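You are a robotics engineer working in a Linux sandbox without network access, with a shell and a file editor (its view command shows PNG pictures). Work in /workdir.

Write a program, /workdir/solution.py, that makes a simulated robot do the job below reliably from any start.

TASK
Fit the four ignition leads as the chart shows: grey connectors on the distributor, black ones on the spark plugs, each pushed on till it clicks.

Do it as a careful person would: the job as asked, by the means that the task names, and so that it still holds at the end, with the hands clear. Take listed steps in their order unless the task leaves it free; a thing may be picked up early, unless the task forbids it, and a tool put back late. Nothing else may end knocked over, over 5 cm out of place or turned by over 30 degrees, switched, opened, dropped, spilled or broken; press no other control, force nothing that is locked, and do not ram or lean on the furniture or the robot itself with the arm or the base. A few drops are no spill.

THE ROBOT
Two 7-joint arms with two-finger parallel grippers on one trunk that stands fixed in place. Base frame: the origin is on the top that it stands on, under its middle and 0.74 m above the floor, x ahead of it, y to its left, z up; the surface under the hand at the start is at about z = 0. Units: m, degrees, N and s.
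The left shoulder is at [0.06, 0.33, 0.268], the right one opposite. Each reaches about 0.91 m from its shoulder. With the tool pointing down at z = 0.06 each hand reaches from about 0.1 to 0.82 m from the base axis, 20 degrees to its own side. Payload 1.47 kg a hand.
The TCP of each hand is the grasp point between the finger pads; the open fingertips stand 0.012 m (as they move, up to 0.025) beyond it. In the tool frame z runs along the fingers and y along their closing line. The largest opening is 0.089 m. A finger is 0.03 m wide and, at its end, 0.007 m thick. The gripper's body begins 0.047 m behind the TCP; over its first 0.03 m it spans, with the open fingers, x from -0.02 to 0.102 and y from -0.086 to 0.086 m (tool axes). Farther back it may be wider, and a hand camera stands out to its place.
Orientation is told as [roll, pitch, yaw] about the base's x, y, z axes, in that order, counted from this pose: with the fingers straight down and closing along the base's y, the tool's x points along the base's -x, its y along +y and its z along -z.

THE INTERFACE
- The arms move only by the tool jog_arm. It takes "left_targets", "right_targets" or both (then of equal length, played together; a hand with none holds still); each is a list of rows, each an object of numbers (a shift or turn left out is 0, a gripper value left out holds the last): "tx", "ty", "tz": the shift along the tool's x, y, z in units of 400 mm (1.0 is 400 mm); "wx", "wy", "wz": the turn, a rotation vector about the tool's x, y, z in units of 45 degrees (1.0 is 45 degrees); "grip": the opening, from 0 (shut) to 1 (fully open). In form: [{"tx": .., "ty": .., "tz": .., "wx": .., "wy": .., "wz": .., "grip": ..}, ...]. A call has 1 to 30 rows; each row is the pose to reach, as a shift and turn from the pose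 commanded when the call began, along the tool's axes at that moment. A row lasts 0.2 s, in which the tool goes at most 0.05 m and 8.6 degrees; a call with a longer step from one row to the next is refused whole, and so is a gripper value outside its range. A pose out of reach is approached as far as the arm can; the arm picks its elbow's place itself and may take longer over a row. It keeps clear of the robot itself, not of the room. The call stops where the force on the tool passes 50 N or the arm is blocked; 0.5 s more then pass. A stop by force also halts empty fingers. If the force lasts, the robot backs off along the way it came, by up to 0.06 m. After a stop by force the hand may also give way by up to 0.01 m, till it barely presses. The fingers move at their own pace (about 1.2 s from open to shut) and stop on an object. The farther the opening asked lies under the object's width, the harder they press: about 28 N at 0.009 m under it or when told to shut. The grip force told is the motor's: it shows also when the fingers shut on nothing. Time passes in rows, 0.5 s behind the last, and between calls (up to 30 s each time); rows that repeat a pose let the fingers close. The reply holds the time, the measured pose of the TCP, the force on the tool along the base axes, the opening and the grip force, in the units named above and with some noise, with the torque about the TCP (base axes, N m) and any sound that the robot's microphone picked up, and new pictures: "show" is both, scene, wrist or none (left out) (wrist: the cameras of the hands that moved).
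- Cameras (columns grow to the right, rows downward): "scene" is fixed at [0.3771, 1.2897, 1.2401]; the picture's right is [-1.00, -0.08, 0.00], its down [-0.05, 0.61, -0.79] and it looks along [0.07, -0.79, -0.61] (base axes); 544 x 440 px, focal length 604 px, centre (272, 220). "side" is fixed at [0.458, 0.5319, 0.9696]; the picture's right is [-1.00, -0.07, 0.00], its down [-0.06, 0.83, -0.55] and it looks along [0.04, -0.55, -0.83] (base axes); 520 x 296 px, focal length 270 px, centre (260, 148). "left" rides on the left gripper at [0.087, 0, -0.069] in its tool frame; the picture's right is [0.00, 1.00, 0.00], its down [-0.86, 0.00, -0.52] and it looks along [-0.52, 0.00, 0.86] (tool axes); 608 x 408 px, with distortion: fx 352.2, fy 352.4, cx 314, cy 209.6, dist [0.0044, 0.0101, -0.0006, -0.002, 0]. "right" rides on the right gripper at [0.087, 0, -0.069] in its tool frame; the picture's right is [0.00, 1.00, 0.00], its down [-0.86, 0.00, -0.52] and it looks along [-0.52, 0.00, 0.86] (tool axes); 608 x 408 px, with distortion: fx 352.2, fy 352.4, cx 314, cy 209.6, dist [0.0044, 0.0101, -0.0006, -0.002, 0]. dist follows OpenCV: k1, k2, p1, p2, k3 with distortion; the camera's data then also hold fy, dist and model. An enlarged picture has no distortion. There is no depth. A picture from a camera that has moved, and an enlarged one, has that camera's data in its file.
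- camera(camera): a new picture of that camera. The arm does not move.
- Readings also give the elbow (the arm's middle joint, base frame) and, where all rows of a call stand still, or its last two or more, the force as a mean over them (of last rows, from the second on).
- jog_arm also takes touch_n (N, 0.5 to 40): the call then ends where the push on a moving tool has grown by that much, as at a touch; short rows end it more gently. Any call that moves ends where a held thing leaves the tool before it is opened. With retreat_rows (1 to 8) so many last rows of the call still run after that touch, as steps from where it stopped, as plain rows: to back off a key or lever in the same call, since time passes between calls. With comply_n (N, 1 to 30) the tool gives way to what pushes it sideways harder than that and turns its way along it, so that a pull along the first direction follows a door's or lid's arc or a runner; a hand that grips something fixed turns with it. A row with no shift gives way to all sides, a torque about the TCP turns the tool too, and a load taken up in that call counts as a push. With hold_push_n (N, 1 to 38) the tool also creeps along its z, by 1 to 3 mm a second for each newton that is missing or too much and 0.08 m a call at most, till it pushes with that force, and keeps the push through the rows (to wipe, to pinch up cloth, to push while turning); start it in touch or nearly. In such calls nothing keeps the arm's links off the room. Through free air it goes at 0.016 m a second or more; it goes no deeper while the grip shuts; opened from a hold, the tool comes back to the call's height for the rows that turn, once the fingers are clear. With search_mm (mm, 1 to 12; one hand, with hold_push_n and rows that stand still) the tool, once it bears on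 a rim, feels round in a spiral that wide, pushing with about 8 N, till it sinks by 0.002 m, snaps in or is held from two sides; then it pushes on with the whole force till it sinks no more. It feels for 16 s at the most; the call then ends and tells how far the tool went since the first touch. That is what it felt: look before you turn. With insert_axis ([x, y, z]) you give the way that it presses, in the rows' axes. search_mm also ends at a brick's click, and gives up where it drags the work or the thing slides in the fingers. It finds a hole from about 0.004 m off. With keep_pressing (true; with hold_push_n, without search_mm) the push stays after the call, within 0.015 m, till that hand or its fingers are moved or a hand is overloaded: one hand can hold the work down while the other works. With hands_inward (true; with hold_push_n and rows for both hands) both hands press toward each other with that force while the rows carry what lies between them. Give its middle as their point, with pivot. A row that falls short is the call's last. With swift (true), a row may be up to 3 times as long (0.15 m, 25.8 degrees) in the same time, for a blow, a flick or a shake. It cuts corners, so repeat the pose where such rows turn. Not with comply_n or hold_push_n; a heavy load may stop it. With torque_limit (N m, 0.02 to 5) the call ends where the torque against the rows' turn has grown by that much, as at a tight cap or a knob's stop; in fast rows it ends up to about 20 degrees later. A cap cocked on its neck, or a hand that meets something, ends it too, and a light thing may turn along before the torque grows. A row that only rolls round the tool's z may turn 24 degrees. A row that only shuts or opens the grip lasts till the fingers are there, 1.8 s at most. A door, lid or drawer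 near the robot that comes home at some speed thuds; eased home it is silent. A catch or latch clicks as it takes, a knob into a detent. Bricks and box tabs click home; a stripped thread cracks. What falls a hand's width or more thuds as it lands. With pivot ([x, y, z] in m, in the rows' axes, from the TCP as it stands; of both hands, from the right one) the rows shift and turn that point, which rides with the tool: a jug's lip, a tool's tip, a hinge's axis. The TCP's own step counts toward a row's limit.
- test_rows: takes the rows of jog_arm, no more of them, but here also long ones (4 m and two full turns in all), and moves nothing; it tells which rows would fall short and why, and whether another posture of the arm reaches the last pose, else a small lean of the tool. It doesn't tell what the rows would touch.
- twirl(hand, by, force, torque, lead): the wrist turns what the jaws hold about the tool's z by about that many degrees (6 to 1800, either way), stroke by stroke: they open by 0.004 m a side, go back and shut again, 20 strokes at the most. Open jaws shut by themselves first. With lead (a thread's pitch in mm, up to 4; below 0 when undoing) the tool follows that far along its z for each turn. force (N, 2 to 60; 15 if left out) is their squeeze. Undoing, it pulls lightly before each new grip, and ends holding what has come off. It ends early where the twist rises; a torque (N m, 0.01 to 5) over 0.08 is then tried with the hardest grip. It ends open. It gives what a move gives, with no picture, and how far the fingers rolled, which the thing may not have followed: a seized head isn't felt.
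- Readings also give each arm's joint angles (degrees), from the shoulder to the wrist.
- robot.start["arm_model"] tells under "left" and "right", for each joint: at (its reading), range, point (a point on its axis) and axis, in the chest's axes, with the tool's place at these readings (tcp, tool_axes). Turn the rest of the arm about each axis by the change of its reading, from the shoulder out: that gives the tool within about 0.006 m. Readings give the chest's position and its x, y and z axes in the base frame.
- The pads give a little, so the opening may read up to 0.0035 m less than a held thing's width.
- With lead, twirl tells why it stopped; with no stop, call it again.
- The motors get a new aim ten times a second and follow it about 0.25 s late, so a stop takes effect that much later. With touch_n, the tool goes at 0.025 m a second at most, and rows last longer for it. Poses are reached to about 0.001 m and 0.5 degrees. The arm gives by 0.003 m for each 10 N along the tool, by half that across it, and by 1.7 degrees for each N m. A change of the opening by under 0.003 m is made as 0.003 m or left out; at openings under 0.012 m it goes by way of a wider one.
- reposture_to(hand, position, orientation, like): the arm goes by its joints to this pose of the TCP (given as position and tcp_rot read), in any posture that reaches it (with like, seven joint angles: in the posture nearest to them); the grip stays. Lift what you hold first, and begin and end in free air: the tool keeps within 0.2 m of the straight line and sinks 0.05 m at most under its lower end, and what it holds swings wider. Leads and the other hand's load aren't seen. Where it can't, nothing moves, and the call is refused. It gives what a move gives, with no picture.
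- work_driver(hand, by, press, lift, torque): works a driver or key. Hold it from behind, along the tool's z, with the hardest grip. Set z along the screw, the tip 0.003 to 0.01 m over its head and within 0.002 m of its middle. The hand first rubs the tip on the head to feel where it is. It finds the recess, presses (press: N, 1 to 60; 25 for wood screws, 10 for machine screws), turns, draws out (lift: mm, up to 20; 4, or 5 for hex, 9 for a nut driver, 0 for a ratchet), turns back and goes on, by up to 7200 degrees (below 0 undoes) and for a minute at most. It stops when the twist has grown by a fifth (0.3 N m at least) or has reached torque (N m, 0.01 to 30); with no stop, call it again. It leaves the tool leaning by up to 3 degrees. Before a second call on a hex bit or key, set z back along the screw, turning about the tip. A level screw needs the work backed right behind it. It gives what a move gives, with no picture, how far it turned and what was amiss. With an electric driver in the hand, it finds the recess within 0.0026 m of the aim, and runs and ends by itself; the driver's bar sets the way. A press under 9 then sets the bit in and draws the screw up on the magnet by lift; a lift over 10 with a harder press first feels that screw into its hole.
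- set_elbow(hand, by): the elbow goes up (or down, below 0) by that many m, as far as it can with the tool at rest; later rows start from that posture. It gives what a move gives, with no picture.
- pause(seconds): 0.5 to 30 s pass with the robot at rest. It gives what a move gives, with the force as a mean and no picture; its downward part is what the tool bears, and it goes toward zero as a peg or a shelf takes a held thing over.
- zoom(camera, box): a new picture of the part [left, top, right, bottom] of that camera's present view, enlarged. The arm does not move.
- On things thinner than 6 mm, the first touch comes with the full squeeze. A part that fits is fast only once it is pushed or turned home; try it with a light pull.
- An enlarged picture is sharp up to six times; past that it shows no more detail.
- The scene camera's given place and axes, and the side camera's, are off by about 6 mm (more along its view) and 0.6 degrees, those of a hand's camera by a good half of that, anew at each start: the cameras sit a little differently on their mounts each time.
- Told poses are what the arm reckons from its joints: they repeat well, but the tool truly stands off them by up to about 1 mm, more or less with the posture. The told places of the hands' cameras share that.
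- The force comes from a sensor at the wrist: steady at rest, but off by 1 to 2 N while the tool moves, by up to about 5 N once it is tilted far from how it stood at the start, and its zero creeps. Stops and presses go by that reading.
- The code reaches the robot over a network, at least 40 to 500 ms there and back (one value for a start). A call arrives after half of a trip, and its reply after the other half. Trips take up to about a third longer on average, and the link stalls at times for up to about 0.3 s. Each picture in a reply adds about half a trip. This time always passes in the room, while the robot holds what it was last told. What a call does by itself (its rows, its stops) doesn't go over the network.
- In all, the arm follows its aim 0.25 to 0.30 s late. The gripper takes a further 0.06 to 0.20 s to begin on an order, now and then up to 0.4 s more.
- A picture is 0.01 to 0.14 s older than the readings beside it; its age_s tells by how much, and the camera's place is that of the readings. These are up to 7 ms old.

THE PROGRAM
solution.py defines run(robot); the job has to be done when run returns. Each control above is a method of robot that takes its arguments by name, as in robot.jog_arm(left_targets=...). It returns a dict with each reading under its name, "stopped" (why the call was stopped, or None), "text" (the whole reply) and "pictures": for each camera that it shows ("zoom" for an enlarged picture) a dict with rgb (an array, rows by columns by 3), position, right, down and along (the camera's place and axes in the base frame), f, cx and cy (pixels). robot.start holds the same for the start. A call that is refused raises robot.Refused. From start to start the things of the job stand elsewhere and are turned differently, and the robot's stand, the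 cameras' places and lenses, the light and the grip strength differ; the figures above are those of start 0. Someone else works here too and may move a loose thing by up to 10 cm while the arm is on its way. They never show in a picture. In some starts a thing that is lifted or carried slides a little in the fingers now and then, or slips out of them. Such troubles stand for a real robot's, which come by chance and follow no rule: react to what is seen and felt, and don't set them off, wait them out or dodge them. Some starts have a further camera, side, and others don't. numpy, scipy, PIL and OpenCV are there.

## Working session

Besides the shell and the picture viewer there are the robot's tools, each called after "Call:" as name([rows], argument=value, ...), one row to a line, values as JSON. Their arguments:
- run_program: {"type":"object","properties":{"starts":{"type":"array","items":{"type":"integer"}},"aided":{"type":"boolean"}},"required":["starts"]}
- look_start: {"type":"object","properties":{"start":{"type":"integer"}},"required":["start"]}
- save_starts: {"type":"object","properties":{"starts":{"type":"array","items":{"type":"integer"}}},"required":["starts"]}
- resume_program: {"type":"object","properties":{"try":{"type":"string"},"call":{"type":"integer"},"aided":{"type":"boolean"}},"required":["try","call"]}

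Start 0 reads:
clock: 0.0
left_position: [0.3848, 0.0723, 0.3676]
left_tcp_rot: [0.0, 0.0, 0.0]
left_wrist_force: [0.0, 0.0, 0.0]
left_wrist_torque: [0.0, 0.0, 0.0]
left_gripper_width: 0.0888
left_grip_force: 0.0
left_joint angles: [36.3, -11.9, 1.8, 106.7, 0.4, 85.3, -141.9]
left_elbow: [0.0521, 0.334, 0.566]
right_position: [0.3268, -0.2161, 0.4147]
right_tcp_rot: [0.0, 0.0, -0.1]
right_wrist_force: [0.0, 0.0, 0.0]
right_wrist_torque: [0.0, 0.0, 0.0]
right_gripper_width: 0.0888
right_grip_force: 0.1
right_joint angles: [67.4, -39.3, -25.8, 115.2, -16.3, 100.7, -136.2]
right_elbow: [0.024, -0.4759, 0.525]
chest position: [-0.0001, -0.0001, 0.268]
chest axes: [[1.0, 0.0, 0.0], [0.0, 1.0, 0.0], [0.0, 0.0, 1.0]]
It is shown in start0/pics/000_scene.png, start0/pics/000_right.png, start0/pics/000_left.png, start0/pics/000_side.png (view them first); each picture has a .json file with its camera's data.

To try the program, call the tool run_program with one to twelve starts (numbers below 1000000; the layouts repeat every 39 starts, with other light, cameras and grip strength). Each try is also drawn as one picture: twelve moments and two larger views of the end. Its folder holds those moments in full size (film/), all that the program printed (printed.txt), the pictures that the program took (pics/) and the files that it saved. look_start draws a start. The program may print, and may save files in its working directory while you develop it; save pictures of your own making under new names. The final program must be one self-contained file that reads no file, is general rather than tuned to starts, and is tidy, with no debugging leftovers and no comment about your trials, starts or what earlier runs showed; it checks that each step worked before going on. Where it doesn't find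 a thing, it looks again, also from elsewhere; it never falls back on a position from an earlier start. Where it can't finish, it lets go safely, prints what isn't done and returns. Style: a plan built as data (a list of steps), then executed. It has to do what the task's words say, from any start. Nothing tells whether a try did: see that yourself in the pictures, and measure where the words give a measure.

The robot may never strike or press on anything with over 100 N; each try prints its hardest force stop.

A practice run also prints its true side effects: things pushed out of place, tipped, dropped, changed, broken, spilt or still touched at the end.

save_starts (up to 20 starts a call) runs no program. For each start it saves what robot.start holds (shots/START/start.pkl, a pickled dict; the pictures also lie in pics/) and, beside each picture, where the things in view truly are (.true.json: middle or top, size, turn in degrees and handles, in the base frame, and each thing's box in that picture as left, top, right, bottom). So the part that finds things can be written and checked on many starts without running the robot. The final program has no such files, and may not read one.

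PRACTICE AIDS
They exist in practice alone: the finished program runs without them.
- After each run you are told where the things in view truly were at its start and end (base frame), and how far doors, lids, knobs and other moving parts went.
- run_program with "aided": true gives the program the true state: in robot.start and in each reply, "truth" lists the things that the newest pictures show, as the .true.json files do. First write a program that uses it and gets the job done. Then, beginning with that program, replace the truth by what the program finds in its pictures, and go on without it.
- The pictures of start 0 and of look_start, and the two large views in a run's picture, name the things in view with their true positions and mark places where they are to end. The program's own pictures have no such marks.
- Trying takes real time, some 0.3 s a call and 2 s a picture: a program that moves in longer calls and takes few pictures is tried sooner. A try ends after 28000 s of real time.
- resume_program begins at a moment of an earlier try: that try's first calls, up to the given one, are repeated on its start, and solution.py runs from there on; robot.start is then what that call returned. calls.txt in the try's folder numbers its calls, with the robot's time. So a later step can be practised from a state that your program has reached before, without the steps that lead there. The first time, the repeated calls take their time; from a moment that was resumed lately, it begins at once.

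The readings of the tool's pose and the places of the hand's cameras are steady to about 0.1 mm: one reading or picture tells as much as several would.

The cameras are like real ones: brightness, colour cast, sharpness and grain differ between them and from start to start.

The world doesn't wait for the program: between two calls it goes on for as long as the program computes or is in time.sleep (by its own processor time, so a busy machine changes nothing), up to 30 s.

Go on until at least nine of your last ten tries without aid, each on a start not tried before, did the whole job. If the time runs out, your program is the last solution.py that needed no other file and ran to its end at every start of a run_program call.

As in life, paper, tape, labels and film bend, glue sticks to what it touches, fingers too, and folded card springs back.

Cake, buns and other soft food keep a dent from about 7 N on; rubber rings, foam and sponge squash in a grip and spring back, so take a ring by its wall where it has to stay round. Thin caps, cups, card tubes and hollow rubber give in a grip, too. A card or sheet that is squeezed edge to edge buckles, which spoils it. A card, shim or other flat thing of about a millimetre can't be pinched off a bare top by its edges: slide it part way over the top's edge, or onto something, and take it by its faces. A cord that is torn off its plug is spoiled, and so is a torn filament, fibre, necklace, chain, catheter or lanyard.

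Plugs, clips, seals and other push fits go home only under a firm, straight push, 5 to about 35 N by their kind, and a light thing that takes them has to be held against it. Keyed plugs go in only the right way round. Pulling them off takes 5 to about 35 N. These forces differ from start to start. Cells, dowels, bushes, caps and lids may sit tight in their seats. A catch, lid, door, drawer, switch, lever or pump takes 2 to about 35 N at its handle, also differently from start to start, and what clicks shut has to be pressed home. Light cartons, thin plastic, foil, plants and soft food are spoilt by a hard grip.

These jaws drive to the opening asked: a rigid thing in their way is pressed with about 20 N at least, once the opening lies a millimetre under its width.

```bash
cd /workdir; ls -laR . | head -60; cat start0/pics/*.json; nproc; free -g; python3 -V
```

```text
.:
total 16
drwxr-xr-x  4 agent agent 4096 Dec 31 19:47 .
drwxr-xr-x 22 root  root  4096 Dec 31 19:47 ..
drwxr-xr-x  2 agent agent 4096 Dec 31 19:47 pics
drwxr-xr-x  3 agent agent 4096 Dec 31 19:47 start0

./pics:
total 8
drwxr-xr-x 2 agent agent 4096 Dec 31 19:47 .
drwxr-xr-x 4 agent agent 4096 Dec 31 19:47 ..

./start0:
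total 12
drwxr-xr-x 3 agent agent 4096 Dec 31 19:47 .
drwxr-xr-x 4 agent agent 4096 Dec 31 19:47 ..
drwxr-xr-x 2 agent agent 4096 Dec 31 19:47 pics

./start0/pics:
total 1236
drwxr-xr-x 2 agent agent   4096 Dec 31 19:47 .
drwxr-xr-x 3 agent agent   4096 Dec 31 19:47 ..
-rw-r--r-- 1 agent agent    275 Jan  1  1970 000_left.json
-rw-r--r-- 1 agent agent 298582 Jan  1  1970 000_left.png
-rw-r--r-- 1 agent agent    274 Jan  1  1970 000_right.json
-rw-r--r-- 1 agent agent 374361 Jan  1  1970 000_right.png
-rw-r--r-- 1 agent agent    197 Jan  1  1970 000_scene.json
-rw-r--r-- 1 agent agent 339118 Jan  1  1970 000_scene.png
-rw-r--r-- 1 agent agent    198 Jan  1  1970 000_side.json
-rw-r--r-- 1 agent agent 223097 Jan  1  1970 000_side.png
{"position": [0.2987, 0.0711, 0.4366], "right": [0.0011, 1.0, -0.0012], "down": [0.8567, -0.0004, 0.5158], "along": [0.5158, -0.0015, -0.8567], "f": 352.2, "cx": 314.0, "cy": 209.6, "fy": 352.4, "dist": [0.0044, 0.0101, -0.0006, -0.002, 0], "model": "radial", "age_s": 0.038}{"position": [0.2408, -0.216, 0.4841], "right": [0.0021, 1.0, -0.0012], "down": [0.8562, -0.0013, 0.5166], "along": [0.5166, -0.0021, -0.8562], "f": 352.2, "cx": 314.0, "cy": 209.6, "fy": 352.4, "dist": [0.0044, 0.0101, -0.0006, -0.002, 0], "model": "radial", "age_s": 0.05}{"position": [0.3771, 1.2897, 1.2401], "right": [-0.9964, -0.0849, 0.0], "down": [-0.0521, 0.6118, -0.7893], "along": [0.067, -0.7865, -0.614], "f": 604.4, "cx": 272.0, "cy": 220.0, "age_s": 0.026}{"position": [0.458, 0.5319, 0.9696], "right": [-0.9978, -0.0662, 0.0], "down": [-0.0552, 0.8314, -0.5529], "along": [0.0366, -0.5517, -0.8332], "f": 270.5, "cx": 260.0, "cy": 148.0, "age_s": 0.045}2
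               total        used        free      shared  buff/cache   available
Mem:               3           0           3           0           0           3
Swap:              0           0           0
Python 3.13.15
```

View /workdir/start0/pics/000_scene.png

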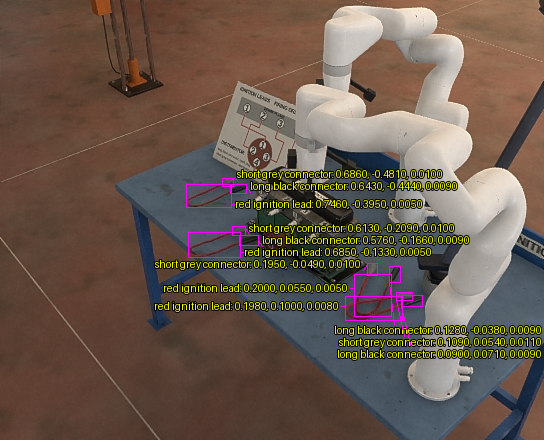

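View /workdir/start0/pics/000_right.png

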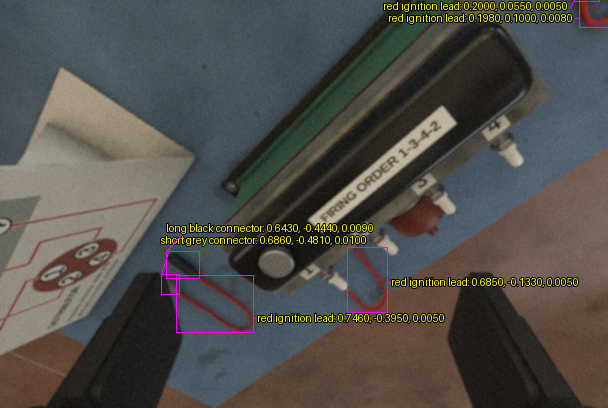

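View /workdir/start0/pics/000_left.png

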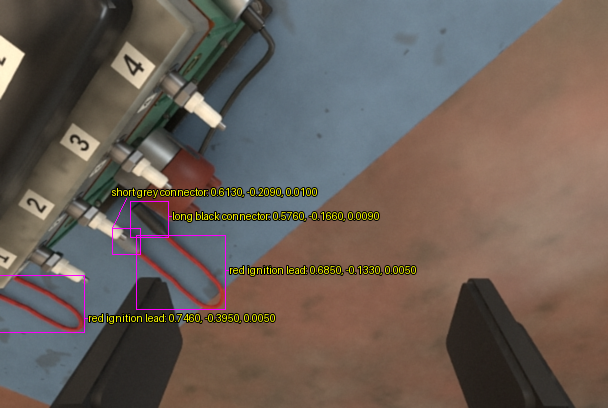

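View /workdir/start0/pics/000_side.png

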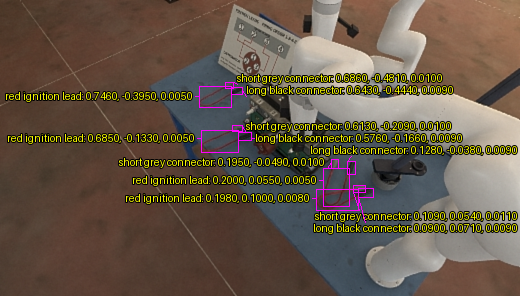

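Call:
save_starts(starts=[0,1,2,3,4,5,6,7,8,9,10,11,12,13,14,15,16,17,18,19])

```text
shots/0: start.pkl, pics/000_scene.true.json, pics/000_right.true.json, pics/000_left.true.json, pics/000_side.true.json
shots/1: start.pkl, pics/000_scene.true.json, pics/000_right.true.json, pics/000_left.true.json, pics/000_side.true.json
shots/2: start.pkl, pics/000_scene.true.json, pics/000_right.true.json, pics/000_left.true.json, pics/000_side.true.json
shots/3: start.pkl, pics/000_scene.true.json, pics/000_right.true.json, pics/000_left.true.json, pics/000_side.true.json
shots/4: start.pkl, pics/000_scene.true.json, pics/000_right.true.json, pics/000_left.true.json, pics/000_side.true.json
shots/5: start.pkl, pics/000_scene.true.json, pics/000_right.true.json, pics/000_left.true.json, pics/000_side.true.json
shots/6: start.pkl, pics/000_scene.true.json, pics/000_right.true.json, pics/000_left.true.json, pics/000_side.true.json
shots/7: start.pkl, pics/000_scene.true.json, pics/000_right.true.json, pics/000_left.true.json, pics/000_side.true.json
shots/8: start.pkl, pics/000_scene.true.json, pics/000_right.true.json, pics/000_left.true.json, pics/000_side.true.json
shots/9: start.pkl, pics/000_scene.true.json, pics/000_right.true.json, pics/000_left.true.json, pics/000_side.true.json
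shots/10: start.pkl, pics/000_scene.true.json, pics/000_right.true.json, pics/000_left.true.json, pics/000_side.true.json
shots/11: start.pkl, pics/000_scene.true.json, pics/000_right.true.json, pics/000_left.true.json, pics/000_side.true.json
shots/12: start.pkl, pics/000_scene.true.json, pics/000_right.true.json, pics/000_left.true.json, pics/000_side.true.json
shots/13: start.pkl, pics/000_scene.true.json, pics/000_right.true.json, pics/000_left.true.json, pics/000_side.true.json
shots/14: start.pkl, pics/000_scene.true.json, pics/000_right.true.json, pics/000_left.true.json, pics/000_side.true.json
shots/15: start.pkl, pics/000_scene.true.json, pics/000_right.true.json, pics/000_left.true.json, pics/000_side.true.json
shots/16: start.pkl, pics/000_scene.true.json, pics/000_right.true.json, pics/000_left.true.json, pics/000_side.true.json
shots/17: start.pkl, pics/000_scene.true.json, pics/000_right.true.json, pics/000_left.true.json, pics/000_side.true.json
shots/18: start.pkl, pics/000_scene.true.json, pics/000_right.true.json, pics/000_left.true.json, pics/000_side.true.json
shots/19: start.pkl, pics/000_scene.true.json, pics/000_right.true.json, pics/000_left.true.json, pics/000_side.true.json
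```

Call:
look_start(start=1)

```text
clock: 0.0
left_position: [0.5112, 0.0283, 0.335]
left_tcp_rot: [0.0, 0.0, 0.0]
left_wrist_force: [0.0, 0.0, 0.0]
left_wrist_torque: [0.0, 0.0, 0.0]
left_gripper_width: 0.0889
left_grip_force: 0.1
left_joint angles: [10.1, 14.7, 28.4, 82.9, -7.0, 84.2, -141.6]
left_elbow: [0.173, 0.2852, 0.54]
right_position: [0.36, -0.291, 0.3515]
right_tcp_rot: [0.0, 0.0, -0.1]
right_wrist_force: [0.0, 0.0, 0.0]
right_wrist_torque: [0.0, 0.0, 0.0]
right_gripper_width: 0.0889
right_grip_force: 0.0
right_joint angles: [61.1, -44.9, -33.9, 125.8, -23.2, 93.5, -145.7]
right_elbow: [0.001, -0.498, 0.5059]
chest position: [0.0001, 0.0002, 0.2679]
chest axes: [[1.0, 0.0, 0.0], [0.0, 1.0, 0.0], [0.0, 0.0, 1.0]]
pictures: runs/002_start1/pics/000_scene.png, runs/002_start1/pics/000_right.png, runs/002_start1/pics/000_left.png, runs/002_start1/pics/000_side.png
```

Call:
save_starts(starts=[20,21,22,23,24,25,26,27,28,29,30,31,32,33,34,35,36,37,38,39])

```text
shots/20: start.pkl, pics/000_scene.true.json, pics/000_right.true.json, pics/000_left.true.json, pics/000_side.true.json
shots/21: start.pkl, pics/000_scene.true.json, pics/000_right.true.json, pics/000_left.true.json, pics/000_side.true.json
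shots/22: start.pkl, pics/000_scene.true.json, pics/000_right.true.json, pics/000_left.true.json, pics/000_side.true.json
shots/23: start.pkl, pics/000_scene.true.json, pics/000_right.true.json, pics/000_left.true.json, pics/000_side.true.json
shots/24: start.pkl, pics/000_scene.true.json, pics/000_right.true.json, pics/000_left.true.json, pics/000_side.true.json
shots/25: start.pkl, pics/000_scene.true.json, pics/000_right.true.json, pics/000_left.true.json, pics/000_side.true.json
shots/26: start.pkl, pics/000_scene.true.json, pics/000_right.true.json, pics/000_left.true.json, pics/000_side.true.json
shots/27: start.pkl, pics/000_scene.true.json, pics/000_right.true.json, pics/000_left.true.json, pics/000_side.true.json
shots/28: start.pkl, pics/000_scene.true.json, pics/000_right.true.json, pics/000_left.true.json, pics/000_side.true.json
shots/29: start.pkl, pics/000_scene.true.json, pics/000_right.true.json, pics/000_left.true.json, pics/000_side.true.json
shots/30: start.pkl, pics/000_scene.true.json, pics/000_right.true.json, pics/000_left.true.json, pics/000_side.true.json
shots/31: start.pkl, pics/000_scene.true.json, pics/000_right.true.json, pics/000_left.true.json, pics/000_side.true.json
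shots/32: start.pkl, pics/000_scene.true.json, pics/000_right.true.json, pics/000_left.true.json, pics/000_side.true.json
shots/33: start.pkl, pics/000_scene.true.json, pics/000_right.true.json, pics/000_left.true.json, pics/000_side.true.json
shots/34: start.pkl, pics/000_scene.true.json, pics/000_right.true.json, pics/000_left.true.json, pics/000_side.true.json
shots/35: start.pkl, pics/000_scene.true.json, pics/000_right.true.json, pics/000_left.true.json, pics/000_side.true.json
shots/36: start.pkl, pics/000_scene.true.json, pics/000_right.true.json, pics/000_left.true.json, pics/000_side.true.json
shots/37: start.pkl, pics/000_scene.true.json, pics/000_right.true.json, pics/000_left.true.json, pics/000_side.true.json
shots/38: start.pkl, pics/000_scene.true.json, pics/000_right.true.json, pics/000_left.true.json, pics/000_side.true.json
shots/39: start.pkl, pics/000_scene.true.json, pics/000_right.true.json, pics/000_left.true.json, pics/000_side.true.json
```

```bash
cd /workdir; ls -R shots/0; cat shots/0/pics/000_scene.true.json; echo; python3 -c "
import pickle
s=pickle.load(open('shots/0/start.pkl','rb'))
for k,v in s.items():
    if k=='pictures':
        for c,p in v.items(): print(c,{a:(b if a!='rgb' else b.shape) for a,b in p.items()})
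    else: print(k,repr(v))
"; pip list 2>/dev/null
```

```text
shots/0:
pics
start.pkl

shots/0/pics:
000_left.json
000_left.png
000_left.true.json
000_right.json
000_right.png
000_right.true.json
000_scene.json
000_scene.png
000_scene.true.json
000_side.json
000_side.png
000_side.true.json
{"time_s": 0.0, "things": [{"name": "red ignition lead", "centre": [0.746, -0.395, 0.005], "corners": [[0.7, -0.469, 0.01], [0.812, -0.368, 0.003], [0.792, -0.341, 0.003], [0.664, -0.426, 0.009]], "top_z": 0.01, "box": [186, 184, 231, 207]}, {"name": "short grey connector", "centre": [0.686, -0.481, 0.01], "size": [0.02, 0.02, 0.04], "yaw": 130.0, "tilt": 90, "foot_top_z": [0.0, 0.02], "box": [222, 178, 233, 186]}, {"name": "long black connector", "centre": [0.643, -0.444, 0.009], "size": [0.018, 0.018, 0.06], "yaw": 130.0, "tilt": 90, "foot_top_z": [0.0, 0.018], "box": [230, 184, 246, 193]}, {"name": "red ignition lead", "centre": [0.685, -0.133, 0.005], "corners": [[0.629, -0.199, 0.01], [0.754, -0.116, 0.003], [0.738, -0.087, 0.003], [0.6, -0.151, 0.009]], "top_z": 0.01, "box": [188, 232, 240, 257]}, {"name": "short grey connector", "centre": [0.613, -0.209, 0.01], "size": [0.02, 0.02, 0.04], "yaw": 121.0, "tilt": 90, "foot_top_z": [0.0, 0.02], "box": [232, 226, 245, 235]}, {"name": "long black connector", "centre": [0.576, -0.166, 0.009], "size": [0.018, 0.018, 0.06], "yaw": 121.0, "tilt": 90, "foot_top_z": [0.0, 0.018], "box": [239, 235, 258, 245]}, {"name": "red ignition lead", "centre": [0.2, 0.055, 0.005], "corners": [[0.14, -0.012, 0.009], [0.201, -0.032, 0.01], [0.243, 0.112, 0.003], [0.212, 0.124, 0.003]], "top_z": 0.01, "box": [354, 274, 391, 316]}, {"name": "short grey connector", "centre": [0.195, -0.049, 0.01], "size": [0.02, 0.02, 0.04], "yaw": 159.0, "tilt": 90, "foot_top_z":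 [0.0, 0.02], "box": [367, 263, 377, 275]}, {"name": "long black connector", "centre": [0.128, -0.038, 0.009], "size": [0.018, 0.018, 0.06], "yaw": 156.0, "tilt": 90, "foot_top_z": [0.0, 0.018], "box": [389, 266, 400, 282]}, {"name": "red ignition lead", "centre": [0.198, 0.1, 0.008], "corners": [[0.127, 0.058, 0.012], [0.269, 0.107, 0.01], [0.258, 0.137, 0.006], [0.115, 0.084, 0.009]], "top_z": 0.012, "box": [345, 296, 402, 320]}, {"name": "short grey connector", "centre": [0.109, 0.054, 0.011], "size": [0.02, 0.02, 0.04], "yaw": 104.0, "tilt": 88, "foot_top_z": [-0.001, 0.023], "box": [396, 292, 412, 300]}, {"name": "long black connector", "centre": [0.09, 0.071, 0.009], "size": [0.018, 0.018, 0.06], "yaw": 117.0, "tilt": 90, "foot_top_z": [0.0, 0.019], "box": [401, 295, 422, 306]}]}
stopped None
text 'clock: 0.0\nleft_position: [0.3848, 0.0723, 0.3676]\nleft_tcp_rot: [0.0, 0.0, 0.0]\nleft_wrist_force: [0.0, 0.0, 0.0]\nleft_wrist_torque: [0.0, 0.0, 0.0]\nleft_gripper_width: 0.0888\nleft_grip_force: 0.0\nleft_joint angles: [36.3, -11.9, 1.8, 106.7, 0.4, 85.3, -141.9]\nleft_elbow: [0.0521, 0.334, 0.566]\nright_position: [0.3268, -0.2161, 0.4147]\nright_tcp_rot: [0.0, 0.0, -0.1]\nright_wrist_force: [0.0, 0.0, 0.0]\nright_wrist_torque: [0.0, 0.0, 0.0]\nright_gripper_width: 0.0888\nright_grip_force: 0.1\nright_joint angles: [67.4, -39.3, -25.8, 115.2, -16.3, 100.7, -136.2]\nright_elbow: [0.024, -0.4759, 0.525]\nchest position: [-0.0001, -0.0001, 0.268]\nchest axes: [[1.0, 0.0, 0.0], [0.0, 1.0, 0.0], [0.0, 0.0, 1.0]]'
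clock 0.0
left_position [0.3848, 0.0723, 0.3676]
left_tcp_rot [0.0, 0.0, 0.0]
left_wrist_force [0.0, 0.0, 0.0]
left_wrist_torque [0.0, 0.0, 0.0]
left_gripper_width 0.0888
left_grip_force 0.0
left_joint angles [36.3, -11.9, 1.8, 106.7, 0.4, 85.3, -141.9]
left_elbow [0.0521, 0.334, 0.566]
right_position [0.3268, -0.2161, 0.4147]
right_tcp_rot [0.0, 0.0, -0.1]
right_wrist_force [0.0, 0.0, 0.0]
right_wrist_torque [0.0, 0.0, 0.0]
right_gripper_width 0.0888
right_grip_force 0.1
right_joint angles [67.4, -39.3, -25.8, 115.2, -16.3, 100.7, -136.2]
right_elbow [0.024, -0.4759, 0.525]
chest position [-0.0001, -0.0001, 0.268]
chest axes [[1.0, 0.0, 0.0], [0.0, 1.0, 0.0], [0.0, 0.0, 1.0]]
scene {'position': array([0.3771, 1.2897, 1.2401]), 'right': array([-0.9964, -0.0849,  0.    ]), 'down': array([-0.0521,  0.6118, -0.7893]), 'along': array([ 0.067 , -0.7865, -0.614 ]), 'f': 604.4, 'cx': 272.0, 'cy': 220.0, 'age_s': 0.026, 'rgb': (440, 544, 3)}
right {'position': array([ 0.2408, -0.216 ,  0.4841]), 'right': array([ 0.0021,  1.    , -0.0012]), 'down': array([ 0.8562, -0.0013,  0.5166]), 'along': array([ 0.5166, -0.0021, -0.8562]), 'f': 352.2, 'cx': 314.0, 'cy': 209.6, 'fy': 352.4, 'dist': array([ 0.0044,  0.0101, -0.0006, -0.002 ,  0.    ]), 'model': 'radial', 'age_s': 0.05, 'rgb': (408, 608, 3)}
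left {'position': array([0.2987, 0.0711, 0.4366]), 'right': array([ 0.0011,  1.    , -0.0012]), 'down': array([ 8.567e-01, -4.000e-04,  5.158e-01]), 'along': array([ 0.5158, -0.0015, -0.8567]), 'f': 352.2, 'cx': 314.0, 'cy': 209.6, 'fy': 352.4, 'dist': array([ 0.0044,  0.0101, -0.0006, -0.002 ,  0.    ]), 'model': 'radial', 'age_s': 0.038, 'rgb': (408, 608, 3)}
side {'position': array([0.458 , 0.5319, 0.9696]), 'right': array([-0.9978, -0.0662,  0.    ]), 'down': array([-0.0552,  0.8314, -0.5529]), 'along': array([ 0.0366, -0.5517, -0.8332]), 'f': 270.5, 'cx': 260.0, 'cy': 148.0, 'age_s': 0.045, 'rgb': (296, 520, 3)}
arm_model {'left': {'at': [36.31, -11.92, 1.84, 106.68, 0.4, 85.25, -141.92], 'range': [[-175.0, 175.0], [-116.0, 118.0], [-175.0, 175.0], [-3.0, 181.0], [-175.0, 175.0], [-95.0, 178.0], [-175.0, 175.0]], 'point': [[0.06, 0.33, 0.0], [0.06, 0.33, 0.0], [0.0112, 0.3658, 0.2867], [0.0516, 0.3341, 0.2976], [0.3251, 0.1192, 0.3463], [0.3251, 0.1192, 0.3463], [0.3848, 0.0723, 0.2493]], 'axis': [[0.0, 0.0, -1.0], [0.5922, 0.8058, 0.0], [0.1664, -0.1223, -0.9784], [0.6171, 0.7868, 0.0066], [-0.7845, 0.6146, 0.0831], [0.6167, 0.7872, -0.0004], [0.0005, 0.0001, 1.0]], 'slides': [False, False, False, False, False, False, False], 'tcp': [0.3848, 0.0723, 0.0995], 'tool_axes': [[-1.0, -0.0001, 0.0005], [-0.0001, 1.0, -0.0001], [-0.0005, -0.0001, -1.0]]}, 'right': {'at': [67.39, -39.29, -25.78, 115.21, -16.3, 100.7, -136.16], 'range': [[-175.0, 175.0], [-116.0, 118.0], [-175.0, 175.0], [-3.0, 181.0], [-175.0, 175.0], [-95.0, 178.0], [-175.0, 175.0]], 'point': [[0.06, -0.33, 0.0], [0.06, -0.33, 0.0], [-0.0113, -0.5013, 0.2268], [0.0238, -0.4763, 0.2567], [0.2718, -0.2687, 0.3936], [0.2718, -0.2687, 0.3936], [0.3267, -0.2161, 0.2967]], 'axis': [[0.0, 0.0, 1.0], [-0.9232, 0.3844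, 0.0], [-0.2434, -0.5846, 0.7739], [-0.7019, 0.6569, 0.2754], [0.7093, 0.6799, 0.1862], [-0.6919, 0.722, -0.0004], [0.0007, 0.0001, -1.0]], 'slides': [False, False, False, False, False, False, False], 'tcp': [0.3268, -0.2161, 0.1469], 'tool_axes': [[-1.0, 0.0009, -0.0007], [0.0009, 1.0, 0.0001], [0.0007, 0.0001, -1.0]]}}
```

```bash
cd /workdir; mkdir -p v; cat > montage.py <<'EOF'
import sys
from PIL import Image, ImageDraw
def montage(files, out, cols=3, scale=1.0, labels=None):
    ims=[Image.open(f).convert('RGB') if isinstance(f,str) else Image.fromarray(f) for f in files]
    w=int(max(i.width for i in ims)*scale); h=int(max(i.height for i in ims)*scale)
    rows=(len(ims)+cols-1)//cols
    M=Image.new('RGB',(w*cols,h*rows))
    for k,i in enumerate(ims):
        i=i.resize((int(i.width*scale),int(i.height*scale)),Image.LANCZOS)
        d=ImageDraw.Draw(i); d.text((3,3),str(labels[k]) if labels else (files[k][-34:] if isinstance(files[k],str) else str(k)),fill=(255,255,0))
        M.paste(i,((k%cols)*w,(k//cols)*h))
    M.save(out)
if __name__=='__main__':
    montage(sys.argv[4:],sys.argv[1],int(sys.argv[2]),float(sys.argv[3]))
EOF
python3 montage.py v/a.png 3 1 shots/{0,1,2,3,4,5,6,7,8}/pics/000_scene.png
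python3 - <<'EOF'
import json,pickle,glob
for i in range(40):
    s=pickle.load(open(f'shots/{i}/start.pkl','rb'))
    t=json.load(open(f'shots/{i}/pics/000_scene.true.json'))['things']
    print(i,list(s['pictures']),s['chest position'],s['left_position'],s['right_position'],s['pictures']['scene']['position'], s['pictures']['left']['f'],s['pictures']['left']['rgb'].shape)
    print('    ',' '.join(f"{x['name'].split()[1][0]}({x['centre'][0]:.2f},{x['centre'][1]:.2f},{x['centre'][2]:.3f},{x.get('yaw',0):.0f})" for x in t if 'lead' not in x['name']))
EOF
```

```text
0 ['scene', 'right', 'left', 'side'] [-0.0001, -0.0001, 0.268] [0.3848, 0.0723, 0.3676] [0.3268, -0.2161, 0.4147] [0.3771 1.2897 1.2401] 352.2 (408, 608, 3)
     g(0.69,-0.48,0.010,130) b(0.64,-0.44,0.009,130) g(0.61,-0.21,0.010,121) b(0.58,-0.17,0.009,121) g(0.20,-0.05,0.010,159) b(0.13,-0.04,0.009,156) g(0.11,0.05,0.011,104) b(0.09,0.07,0.009,117)
1 ['scene', 'right', 'left', 'side'] [0.0001, 0.0002, 0.2679] [0.5112, 0.0283, 0.335] [0.36, -0.291, 0.3515] [ 1.3318 -0.3477  0.7202] 352.2 (408, 608, 3)
     g(0.59,-0.47,0.010,135) b(0.54,-0.44,0.009,135) g(0.62,-0.35,0.010,156) b(0.57,-0.34,0.009,156) g(0.24,0.02,0.010,168) b(0.19,0.02,0.009,168)
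2 ['scene', 'right', 'left', 'side'] [-0.0, -0.0, 0.268] [0.378, 0.1013, 0.3939] [0.4096, -0.2153, 0.3208] [ 1.2767 -0.3416  0.8218] 352.2 (408, 608, 3)
     g(0.65,-0.40,0.010,151) b(0.59,-0.38,0.009,151) g(0.62,-0.30,0.010,169) b(0.57,-0.30,0.009,169) g(0.31,0.10,0.010,143) b(0.26,0.12,0.009,143) g(0.07,0.12,0.010,119) b(0.04,0.17,0.009,119) c(0.50,-0.59,0.133,139)
3 ['scene', 'right', 'left', 'side'] [-0.0001, 0.0, 0.2679] [0.3702, 0.1272, 0.4052] [0.3483, -0.1774, 0.4037] [ 1.1669 -0.124   0.9936] 352.2 (408, 608, 3)
     g(0.75,-0.43,0.010,135) b(0.71,-0.40,0.009,136) g(0.73,-0.30,0.010,133) b(0.68,-0.27,0.009,133) g(0.32,0.08,0.010,146) b(0.27,0.10,0.009,146) g(0.12,0.09,0.010,142) b(0.07,0.11,0.009,142)
4 ['scene', 'right', 'left', 'side'] [-0.0001, -0.0, 0.2681] [0.4624, -0.0213, 0.3572] [0.069, -0.7308, 0.3897] [ 0.8498 -1.1317  1.2364] 352.2 (408, 608, 3)
     g(0.27,-0.72,0.010,96) b(0.26,-0.67,0.009,96) g(0.23,-0.61,0.010,86) b(0.23,-0.56,0.009,86) g(0.35,-0.04,0.010,86) b(0.34,0.02,0.009,86) g(0.16,0.08,0.010,58) b(0.18,0.13,0.009,58) c(0.05,-0.75,0.133,98)
5 ['scene', 'right', 'left', 'side'] [-0.0, 0.0, 0.2679] [0.3178, 0.0345, 0.4052] [0.3339, -0.2052, 0.4068] [ 1.5949 -0.4198  1.5101] 352.2 (408, 608, 3)
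     g(0.67,-0.48,0.010,135) b(0.62,-0.45,0.009,135) g(0.64,-0.36,0.010,146) b(0.58,-0.34,0.009,146) g(0.24,0.07,0.010,131) b(0.19,0.10,0.009,131) b(0.10,-0.03,0.009,162)
6 ['scene', 'right', 'left', 'side'] [-0.0, -0.0001, 0.2679] [0.3143, -0.0617, 0.4042] [0.3487, -0.4238, 0.3407] [0.6498 0.1712 1.0606] 352.2 (408, 608, 3)
     g(0.28,-0.75,0.010,89) b(0.27,-0.70,0.009,89) g(0.37,-0.61,0.010,111) b(0.34,-0.56,0.009,111) g(0.25,-0.03,0.010,91) b(0.24,0.03,0.009,91) g(0.32,0.10,0.010,86) b(0.32,0.16,0.009,86)
7 ['scene', 'right', 'left', 'side'] [0.0001, -0.0001, 0.268] [0.3906, 0.0296, 0.3319] [0.3701, -0.2783, 0.3522] [ 1.1636 -0.294   0.9562] 352.2 (408, 608, 3)
     g(0.70,-0.46,0.010,143) b(0.65,-0.43,0.009,143) g(0.61,-0.40,0.010,143) b(0.56,-0.37,0.009,144) b(0.16,0.00,0.009,155) g(0.09,0.08,0.010,157) b(0.04,0.10,0.009,157)
8 ['scene', 'right', 'left', 'side'] [-0.0, 0.0001, 0.268] [0.3183, 0.0373, 0.3963] [0.3272, -0.2143, 0.4113] [ 1.0894 -0.4064  1.0196] 352.2 (408, 608, 3)
     g(0.69,-0.52,0.010,126) b(0.65,-0.48,0.009,126) g(0.62,-0.39,0.010,107) b(0.59,-0.34,0.009,107) g(0.29,0.10,0.010,146) b(0.24,0.13,0.009,146) b(0.07,-0.09,0.009,161)
9 ['scene', 'right', 'left', 'side'] [0.0, -0.0, 0.2679] [0.3794, 0.096, 0.3401] [0.3282, -0.2145, 0.4072] [ 1.3649 -0.0756  1.1661] 352.2 (408, 608, 3)
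     g(0.69,-0.44,0.010,130) b(0.64,-0.41,0.009,130) g(0.64,-0.31,0.010,131) b(0.59,-0.27,0.009,131) b(0.12,0.07,0.009,111) g(0.18,0.16,0.010,133) b(0.13,0.20,0.009,133)
10 ['scene', 'right', 'left', 'side'] [0.0001, -0.0, 0.2681] [0.3637, 0.1451, 0.3482] [0.3271, -0.6286, 0.3627] [ 1.4918 -0.3461  1.0025] 352.2 (408, 608, 3)
     g(0.74,-0.37,0.010,173) b(0.69,-0.37,0.009,173) g(0.61,-0.24,0.012,-24) b(0.58,-0.23,0.011,-59) g(0.23,0.07,0.010,125) b(0.19,0.11,0.010,123) b(0.09,0.11,0.009,104) c(0.41,-0.56,0.133,144)
11 ['scene', 'right', 'left', 'side'] [-0.0, -0.0, 0.268] [0.3796, 0.0973, 0.3265] [0.3598, -0.2908, 0.3432] [ 0.9895 -0.1221  1.0096] 352.2 (408, 608, 3)
     g(0.71,-0.45,0.010,113) b(0.68,-0.40,0.010,110) g(0.58,-0.44,0.010,100) b(0.56,-0.39,0.009,100) g(0.30,0.09,0.010,166) b(0.24,0.09,0.009,166) g(0.16,0.18,0.010,134) b(0.11,0.21,0.009,134) c(0.43,-0.59,0.133,155)
12 ['scene', 'right', 'left', 'side'] [-0.0001, 0.0, 0.268] [0.3852, 0.0724, 0.4069] [0.4212, -0.2975, 0.3432] [0.5245 0.6868 0.8766] 352.2 (408, 608, 3)
     g(0.72,-0.41,0.010,99) b(0.70,-0.36,0.009,99) g(0.61,-0.29,0.010,108) b(0.58,-0.24,0.009,108) g(0.24,0.04,0.010,113) b(0.21,0.08,0.009,114) g(0.15,0.18,0.010,113) b(0.12,0.23,0.009,113) c(0.49,-0.64,0.133,131)
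13 ['scene', 'right', 'left', 'side'] [0.0001, -0.0001, 0.2681] [0.3899, 0.0326, 0.3321] [0.3745, -0.3506, 0.3191] [ 1.7153 -0.0245  0.9052] 352.2 (408, 608, 3)
     g(0.74,-0.49,0.010,162) b(0.69,-0.48,0.009,162) g(0.72,-0.37,0.010,135) b(0.67,-0.34,0.009,135) g(0.25,-0.02,0.010,158) b(0.19,-0.01,0.009,158) g(0.14,0.05,0.010,136) b(0.10,0.08,0.009,136)
14 ['scene', 'right', 'left', 'side'] [0.0, -0.0, 0.2678] [0.3816, 0.0869, 0.337] [0.3364, -0.2007, 0.3778] [ 1.2294 -0.0481  0.8322] 352.2 (408, 608, 3)
     g(0.69,-0.44,0.010,102) b(0.67,-0.39,0.009,102) g(0.68,-0.27,0.010,145) b(0.63,-0.25,0.009,145) g(0.29,0.12,0.010,170) b(0.23,0.12,0.009,170) g(0.09,0.09,0.010,135) b(0.04,0.12,0.009,135) c(0.47,-0.49,0.133,142)
15 ['scene', 'right', 'left', 'side'] [-0.0001, -0.0001, 0.268] [0.3813, 0.091, 0.3825] [0.3514, -0.1729, 0.3236] [ 1.667  -0.3612  0.9857] 352.2 (408, 608, 3)
     g(0.73,-0.37,0.010,101) b(0.71,-0.32,0.009,101) g(0.60,-0.17,0.010,126) b(0.56,-0.13,0.009,126) g(0.27,0.12,0.010,125) b(0.23,0.16,0.009,125) g(0.09,0.08,0.010,140) b(0.04,0.11,0.009,140)
16 ['scene', 'right', 'left', 'side'] [0.0002, -0.0001, 0.2682] [0.3754, 0.1116, 0.3345] [0.3952, -0.2408, 0.3119] [1.2347 0.0882 0.8011] 352.2 (408, 608, 3)
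     g(0.67,-0.46,0.010,106) b(0.64,-0.41,0.009,106) g(0.68,-0.25,0.010,166) b(0.63,-0.24,0.009,166) b(0.14,0.04,0.009,134) g(0.10,0.15,0.010,109) b(0.07,0.20,0.009,109) c(0.47,-0.55,0.133,148)
17 ['scene', 'right', 'left', 'side'] [-0.0001, 0.0, 0.2679] [0.3844, 0.0776, 0.3388] [0.4065, -0.2215, 0.3102] [0.5087 0.7483 0.7491] 352.2 (408, 608, 3)
     g(0.71,-0.44,0.010,108) b(0.68,-0.39,0.009,109) g(0.64,-0.33,0.010,136) b(0.59,-0.30,0.009,136) g(0.18,0.02,0.010,152) b(0.12,0.04,0.009,152) g(0.20,0.16,0.010,116) b(0.17,0.20,0.009,116) c(0.45,-0.55,0.133,136)
18 ['scene', 'right', 'left', 'side'] [-0.0001, 0.0002, 0.2679] [0.3841, 0.0768, 0.3072] [0.3714, -0.2764, 0.3658] [ 1.0548 -0.2245  1.0122] 352.2 (408, 608, 3)
     g(0.55,-0.55,0.010,111) b(0.52,-0.50,0.009,112) g(0.69,-0.32,0.010,155) b(0.63,-0.30,0.009,155) g(0.39,-0.03,0.010,133) b(0.34,0.01,0.009,133) b(0.14,-0.07,0.009,146)
19 ['scene', 'right', 'left', 'side'] [-0.0, -0.0001, 0.268] [0.3776, 0.1072, 0.3411] [0.3379, -0.1979, 0.3555] [ 1.0669 -0.2058  0.9467] 352.2 (408, 608, 3)
     g(0.73,-0.33,0.010,158) b(0.68,-0.32,0.009,159) g(0.60,-0.15,0.010,134) b(0.56,-0.12,0.009,134) g(0.28,0.18,0.010,164) b(0.23,0.18,0.009,164) g(0.10,0.13,0.010,103) b(0.08,0.18,0.009,103) c(0.48,-0.48,0.133,144)
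20 ['scene', 'right', 'left', 'side'] [0.0001, -0.0001, 0.2679] [0.3769, 0.1058, 0.3221] [0.3762, -0.2688, 0.3222] [0.5569 0.6713 1.2715] 352.2 (408, 608, 3)
     g(0.81,-0.41,0.010,139) b(0.76,-0.38,0.009,139) g(0.72,-0.30,0.010,169) b(0.66,-0.30,0.009,169) g(0.33,0.06,0.010,102) b(0.31,0.11,0.009,103) g(0.15,-0.06,0.010,129) b(0.11,-0.03,0.009,129)
21 ['scene', 'right', 'left', 'side'] [0.0, 0.0001, 0.268] [0.3735, 0.1169, 0.3336] [0.3507, -0.1744, 0.3635] [ 1.2086 -0.0347  0.895 ] 352.2 (408, 608, 3)
     g(0.72,-0.45,0.010,162) b(0.67,-0.44,0.009,162) g(0.64,-0.23,0.010,103) b(0.61,-0.17,0.009,104) g(0.37,0.07,0.010,121) b(0.34,0.11,0.009,121) g(0.28,0.12,0.010,135) b(0.23,0.15,0.009,135)
22 ['scene', 'right', 'left', 'side'] [0.0002, 0.0001, 0.2681] [0.377, 0.106, 0.3647] [0.3559, -0.1631, 0.3706] [ 1.2044 -0.4567  0.8866] 352.2 (408, 608, 3)
     g(0.73,-0.39,0.010,145) b(0.68,-0.37,0.009,146) g(0.66,-0.23,0.010,109) b(0.63,-0.18,0.009,109) g(0.32,0.07,0.010,134) b(0.27,0.11,0.009,135) g(0.16,0.15,0.010,116) b(0.13,0.20,0.009,116)
23 ['scene', 'right', 'left', 'side'] [-0.0, 0.0, 0.268] [0.384, 0.0775, 0.3379] [0.3715, -0.2756, 0.3237] [ 1.2764 -0.4627  0.8371] 352.2 (408, 608, 3)
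     g(0.68,-0.35,0.010,131) b(0.64,-0.31,0.009,131) g(0.60,-0.23,0.010,137) b(0.56,-0.20,0.009,137) g(0.27,0.11,0.010,144) b(0.21,0.13,0.009,144) g(0.10,0.13,0.010,112) b(0.07,0.18,0.009,112)
24 ['scene', 'right', 'left', 'side'] [-0.0001, -0.0, 0.2679] [0.3873, 0.0579, 0.3146] [0.4489, -0.4398, 0.3964] [ 1.1577 -0.2062  1.0301] 352.2 (408, 608, 3)
     g(0.77,-0.51,0.010,138) b(0.72,-0.48,0.009,138) g(0.64,-0.41,0.010,145) b(0.59,-0.39,0.009,145) g(0.18,-0.06,0.010,146) b(0.13,-0.04,0.009,147) g(0.18,0.07,0.010,110) b(0.15,0.12,0.009,110) c(0.62,-0.65,0.133,135)
25 ['scene', 'right', 'left', 'side'] [-0.0001, 0.0, 0.268] [0.4614, 0.0313, 0.3997] [0.2991, -0.2526, 0.4059] [ 1.1082 -0.3913  1.0201] 352.2 (408, 608, 3)
     g(0.75,-0.43,0.010,133) b(0.70,-0.40,0.009,134) g(0.57,-0.22,0.010,106) b(0.55,-0.17,0.009,106) g(0.14,-0.09,0.010,141) b(0.09,-0.06,0.009,141) g(0.20,0.20,0.010,171) b(0.15,0.20,0.009,172)
26 ['scene', 'right', 'left', 'side'] [-0.0001, -0.0001, 0.2682] [0.3892, 0.0426, 0.3136] [0.2891, -0.6584, 0.3605] [ 1.1713 -0.3743  0.8762] 352.2 (408, 608, 3)
     g(0.61,-0.49,0.010,132) b(0.57,-0.46,0.009,131) g(0.68,-0.41,0.010,154) b(0.62,-0.39,0.009,154) g(0.18,0.08,0.016,17) b(0.16,0.10,0.009,-164) c(0.45,-0.60,0.133,131)
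27 ['scene', 'right', 'left', 'side'] [-0.0002, 0.0, 0.268] [0.455, 0.0807, 0.3885] [0.3744, -0.2718, 0.3608] [ 1.3913 -0.1942  1.2825] 352.2 (408, 608, 3)
     g(0.76,-0.47,0.010,156) b(0.70,-0.45,0.009,156) g(0.62,-0.30,0.010,107) b(0.59,-0.25,0.009,107) g(0.17,-0.11,0.010,162) b(0.12,-0.10,0.009,162) g(0.19,0.12,0.010,133) b(0.14,0.15,0.009,133)
28 ['scene', 'right', 'left', 'side'] [-0.0, -0.0001, 0.2681] [0.3761, 0.1084, 0.3603] [0.315, -0.2326, 0.3843] [ 1.266  -0.2049  0.9346] 352.2 (408, 608, 3)
     g(0.74,-0.47,0.010,145) b(0.69,-0.45,0.009,145) g(0.68,-0.25,0.010,133) b(0.64,-0.21,0.009,133) g(0.31,0.07,0.010,111) b(0.28,0.12,0.009,111) g(0.14,0.05,0.010,112) b(0.11,0.10,0.009,112)
29 ['scene', 'right', 'left', 'side'] [0.0, -0.0001, 0.2681] [0.3763, 0.107, 0.3611] [0.374, -0.2729, 0.3611] [ 1.1382 -0.1706  0.9366] 352.2 (408, 608, 3)
     g(0.78,-0.33,0.010,153) b(0.72,-0.32,0.009,153) g(0.68,-0.28,0.010,150) b(0.63,-0.26,0.009,151) g(0.32,0.10,0.010,158) b(0.26,0.12,0.009,159) g(0.10,0.08,0.010,140) b(0.05,0.10,0.009,140) c(0.44,-0.62,0.133,150)
30 ['scene', 'right', 'left', 'side'] [0.0002, -0.0, 0.268] [0.3805, 0.0937, 0.3579] [0.3167, -0.2306, 0.3936] [0.3964 0.6937 0.8743] 352.2 (408, 608, 3)
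     g(0.77,-0.37,0.010,160) b(0.71,-0.36,0.009,160) g(0.68,-0.31,0.010,148) b(0.63,-0.29,0.009,148) g(0.16,-0.04,0.010,106) b(0.13,0.01,0.009,106) g(0.14,0.17,0.010,117) b(0.11,0.21,0.009,117)
31 ['scene', 'right', 'left', 'side'] [0.0001, 0.0001, 0.2679] [0.3775, 0.1043, 0.3871] [0.3017, -0.2503, 0.4131] [ 1.1179 -0.1753  0.9887] 352.2 (408, 608, 3)
     g(0.83,-0.40,0.010,165) b(0.75,-0.38,0.009,155) g(0.77,-0.27,0.011,132) b(0.72,-0.23,0.009,126) g(0.34,0.07,0.010,125) b(0.30,0.12,0.009,125) g(0.17,0.08,0.010,140) b(0.12,0.11,0.009,140)
32 ['scene', 'right', 'left', 'side'] [0.0002, -0.0, 0.2679] [0.3184, -0.0359, 0.4152] [0.3707, -0.4178, 0.34] [ 1.126  -1.0765  1.0045] 352.2 (408, 608, 3)
     g(0.36,-0.59,0.010,98) b(0.35,-0.54,0.009,98) g(0.25,-0.48,0.010,93) b(0.23,-0.43,0.009,93) g(0.19,0.04,0.010,73) b(0.20,0.10,0.009,73) g(0.11,0.18,0.010,74) b(0.12,0.23,0.009,75)
33 ['scene', 'right', 'left', 'side'] [-0.0001, -0.0, 0.2679] [0.4616, -0.0259, 0.3226] [0.0686, -0.7306, 0.3061] [ 0.578  -0.9651  0.9684] 352.2 (408, 608, 3)
     g(0.36,-0.71,0.010,88) b(0.35,-0.65,0.009,89) g(0.18,-0.61,0.010,57) b(0.21,-0.56,0.009,57) g(0.36,-0.04,0.010,72) b(0.37,0.02,0.009,72) g(0.13,0.06,0.010,81) b(0.13,0.12,0.009,81) c(-0.06,-0.71,0.133,102)
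34 ['scene', 'right', 'left', 'side'] [0.0, -0.0, 0.268] [0.5275, 0.084, 0.3617] [0.3068, -0.6452, 0.3898] [1.4028 0.092  1.1962] 352.2 (408, 608, 3)
     g(0.79,-0.43,0.010,141) b(0.74,-0.41,0.009,141) g(0.67,-0.35,0.010,149) b(0.61,-0.33,0.009,149) g(0.31,0.11,0.010,163) b(0.26,0.11,0.009,163) g(0.15,-0.02,0.010,133) b(0.11,0.02,0.009,133) c(0.53,-0.64,0.133,155)
35 ['scene', 'right', 'left', 'side'] [0.0, -0.0, 0.268] [0.3168, 0.0461, 0.4028] [0.4231, -0.2719, 0.3423] [0.5006 0.4624 0.9938] 352.2 (408, 608, 3)
     g(0.75,-0.51,0.010,140) b(0.70,-0.48,0.009,141) g(0.69,-0.37,0.010,125) b(0.65,-0.33,0.009,126) g(0.32,0.09,0.010,134) b(0.28,0.12,0.009,134) g(0.15,-0.02,0.010,154) b(0.10,-0.00,0.009,154) c(0.53,-0.62,0.133,132)
36 ['scene', 'right', 'left', 'side'] [-0.0001, 0.0001, 0.268] [0.3892, 0.0454, 0.3205] [0.3529, -0.2993, 0.3775] [ 1.1356 -0.1498  0.9552] 352.2 (408, 608, 3)
     g(0.71,-0.48,0.010,167) b(0.64,-0.47,0.010,160) g(0.57,-0.48,0.012,-46) b(0.55,-0.47,0.011,-84) g(0.16,-0.01,0.010,132) b(0.13,0.01,0.009,139) g(0.12,0.14,0.010,132) b(0.07,0.17,0.009,136) c(0.45,-0.61,0.133,140)
37 ['scene', 'right', 'left', 'side'] [0.0001, -0.0001, 0.268] [0.5152, 0.0846, 0.335] [0.3201, -0.2258, 0.3863] [ 1.0784 -0.3414  1.0265] 352.2 (408, 608, 3)
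     g(0.68,-0.50,0.010,131) b(0.64,-0.46,0.009,131) g(0.67,-0.29,0.010,144) b(0.62,-0.27,0.009,144) b(0.15,0.04,0.009,104) g(0.09,0.09,0.010,120) b(0.06,0.13,0.009,120)
38 ['scene', 'right', 'left', 'side'] [-0.0002, 0.0, 0.2681] [0.3812, 0.091, 0.3493] [0.3583, -0.1593, 0.361] [ 1.9593 -0.1699  1.085 ] 352.2 (408, 608, 3)
     g(0.73,-0.29,0.010,162) b(0.67,-0.29,0.009,163) g(0.57,-0.33,0.010,138) b(0.53,-0.30,0.009,139) g(0.18,0.06,0.010,158) b(0.13,0.07,0.009,158) g(0.19,0.19,0.011,157) b(0.13,0.20,0.009,157)
39 ['scene', 'right', 'left', 'side'] [-0.0002, -0.0, 0.2681] [0.38, 0.0941, 0.325] [0.3324, -0.2074, 0.3724] [0.3694 0.7448 0.6904] 352.2 (408, 608, 3)
     g(0.69,-0.48,0.010,130) b(0.64,-0.44,0.009,130) g(0.61,-0.21,0.010,121) b(0.58,-0.17,0.009,121) g(0.20,-0.05,0.010,159) b(0.13,-0.04,0.009,156) g(0.11,0.05,0.011,104) b(0.09,0.07,0.009,117)
```

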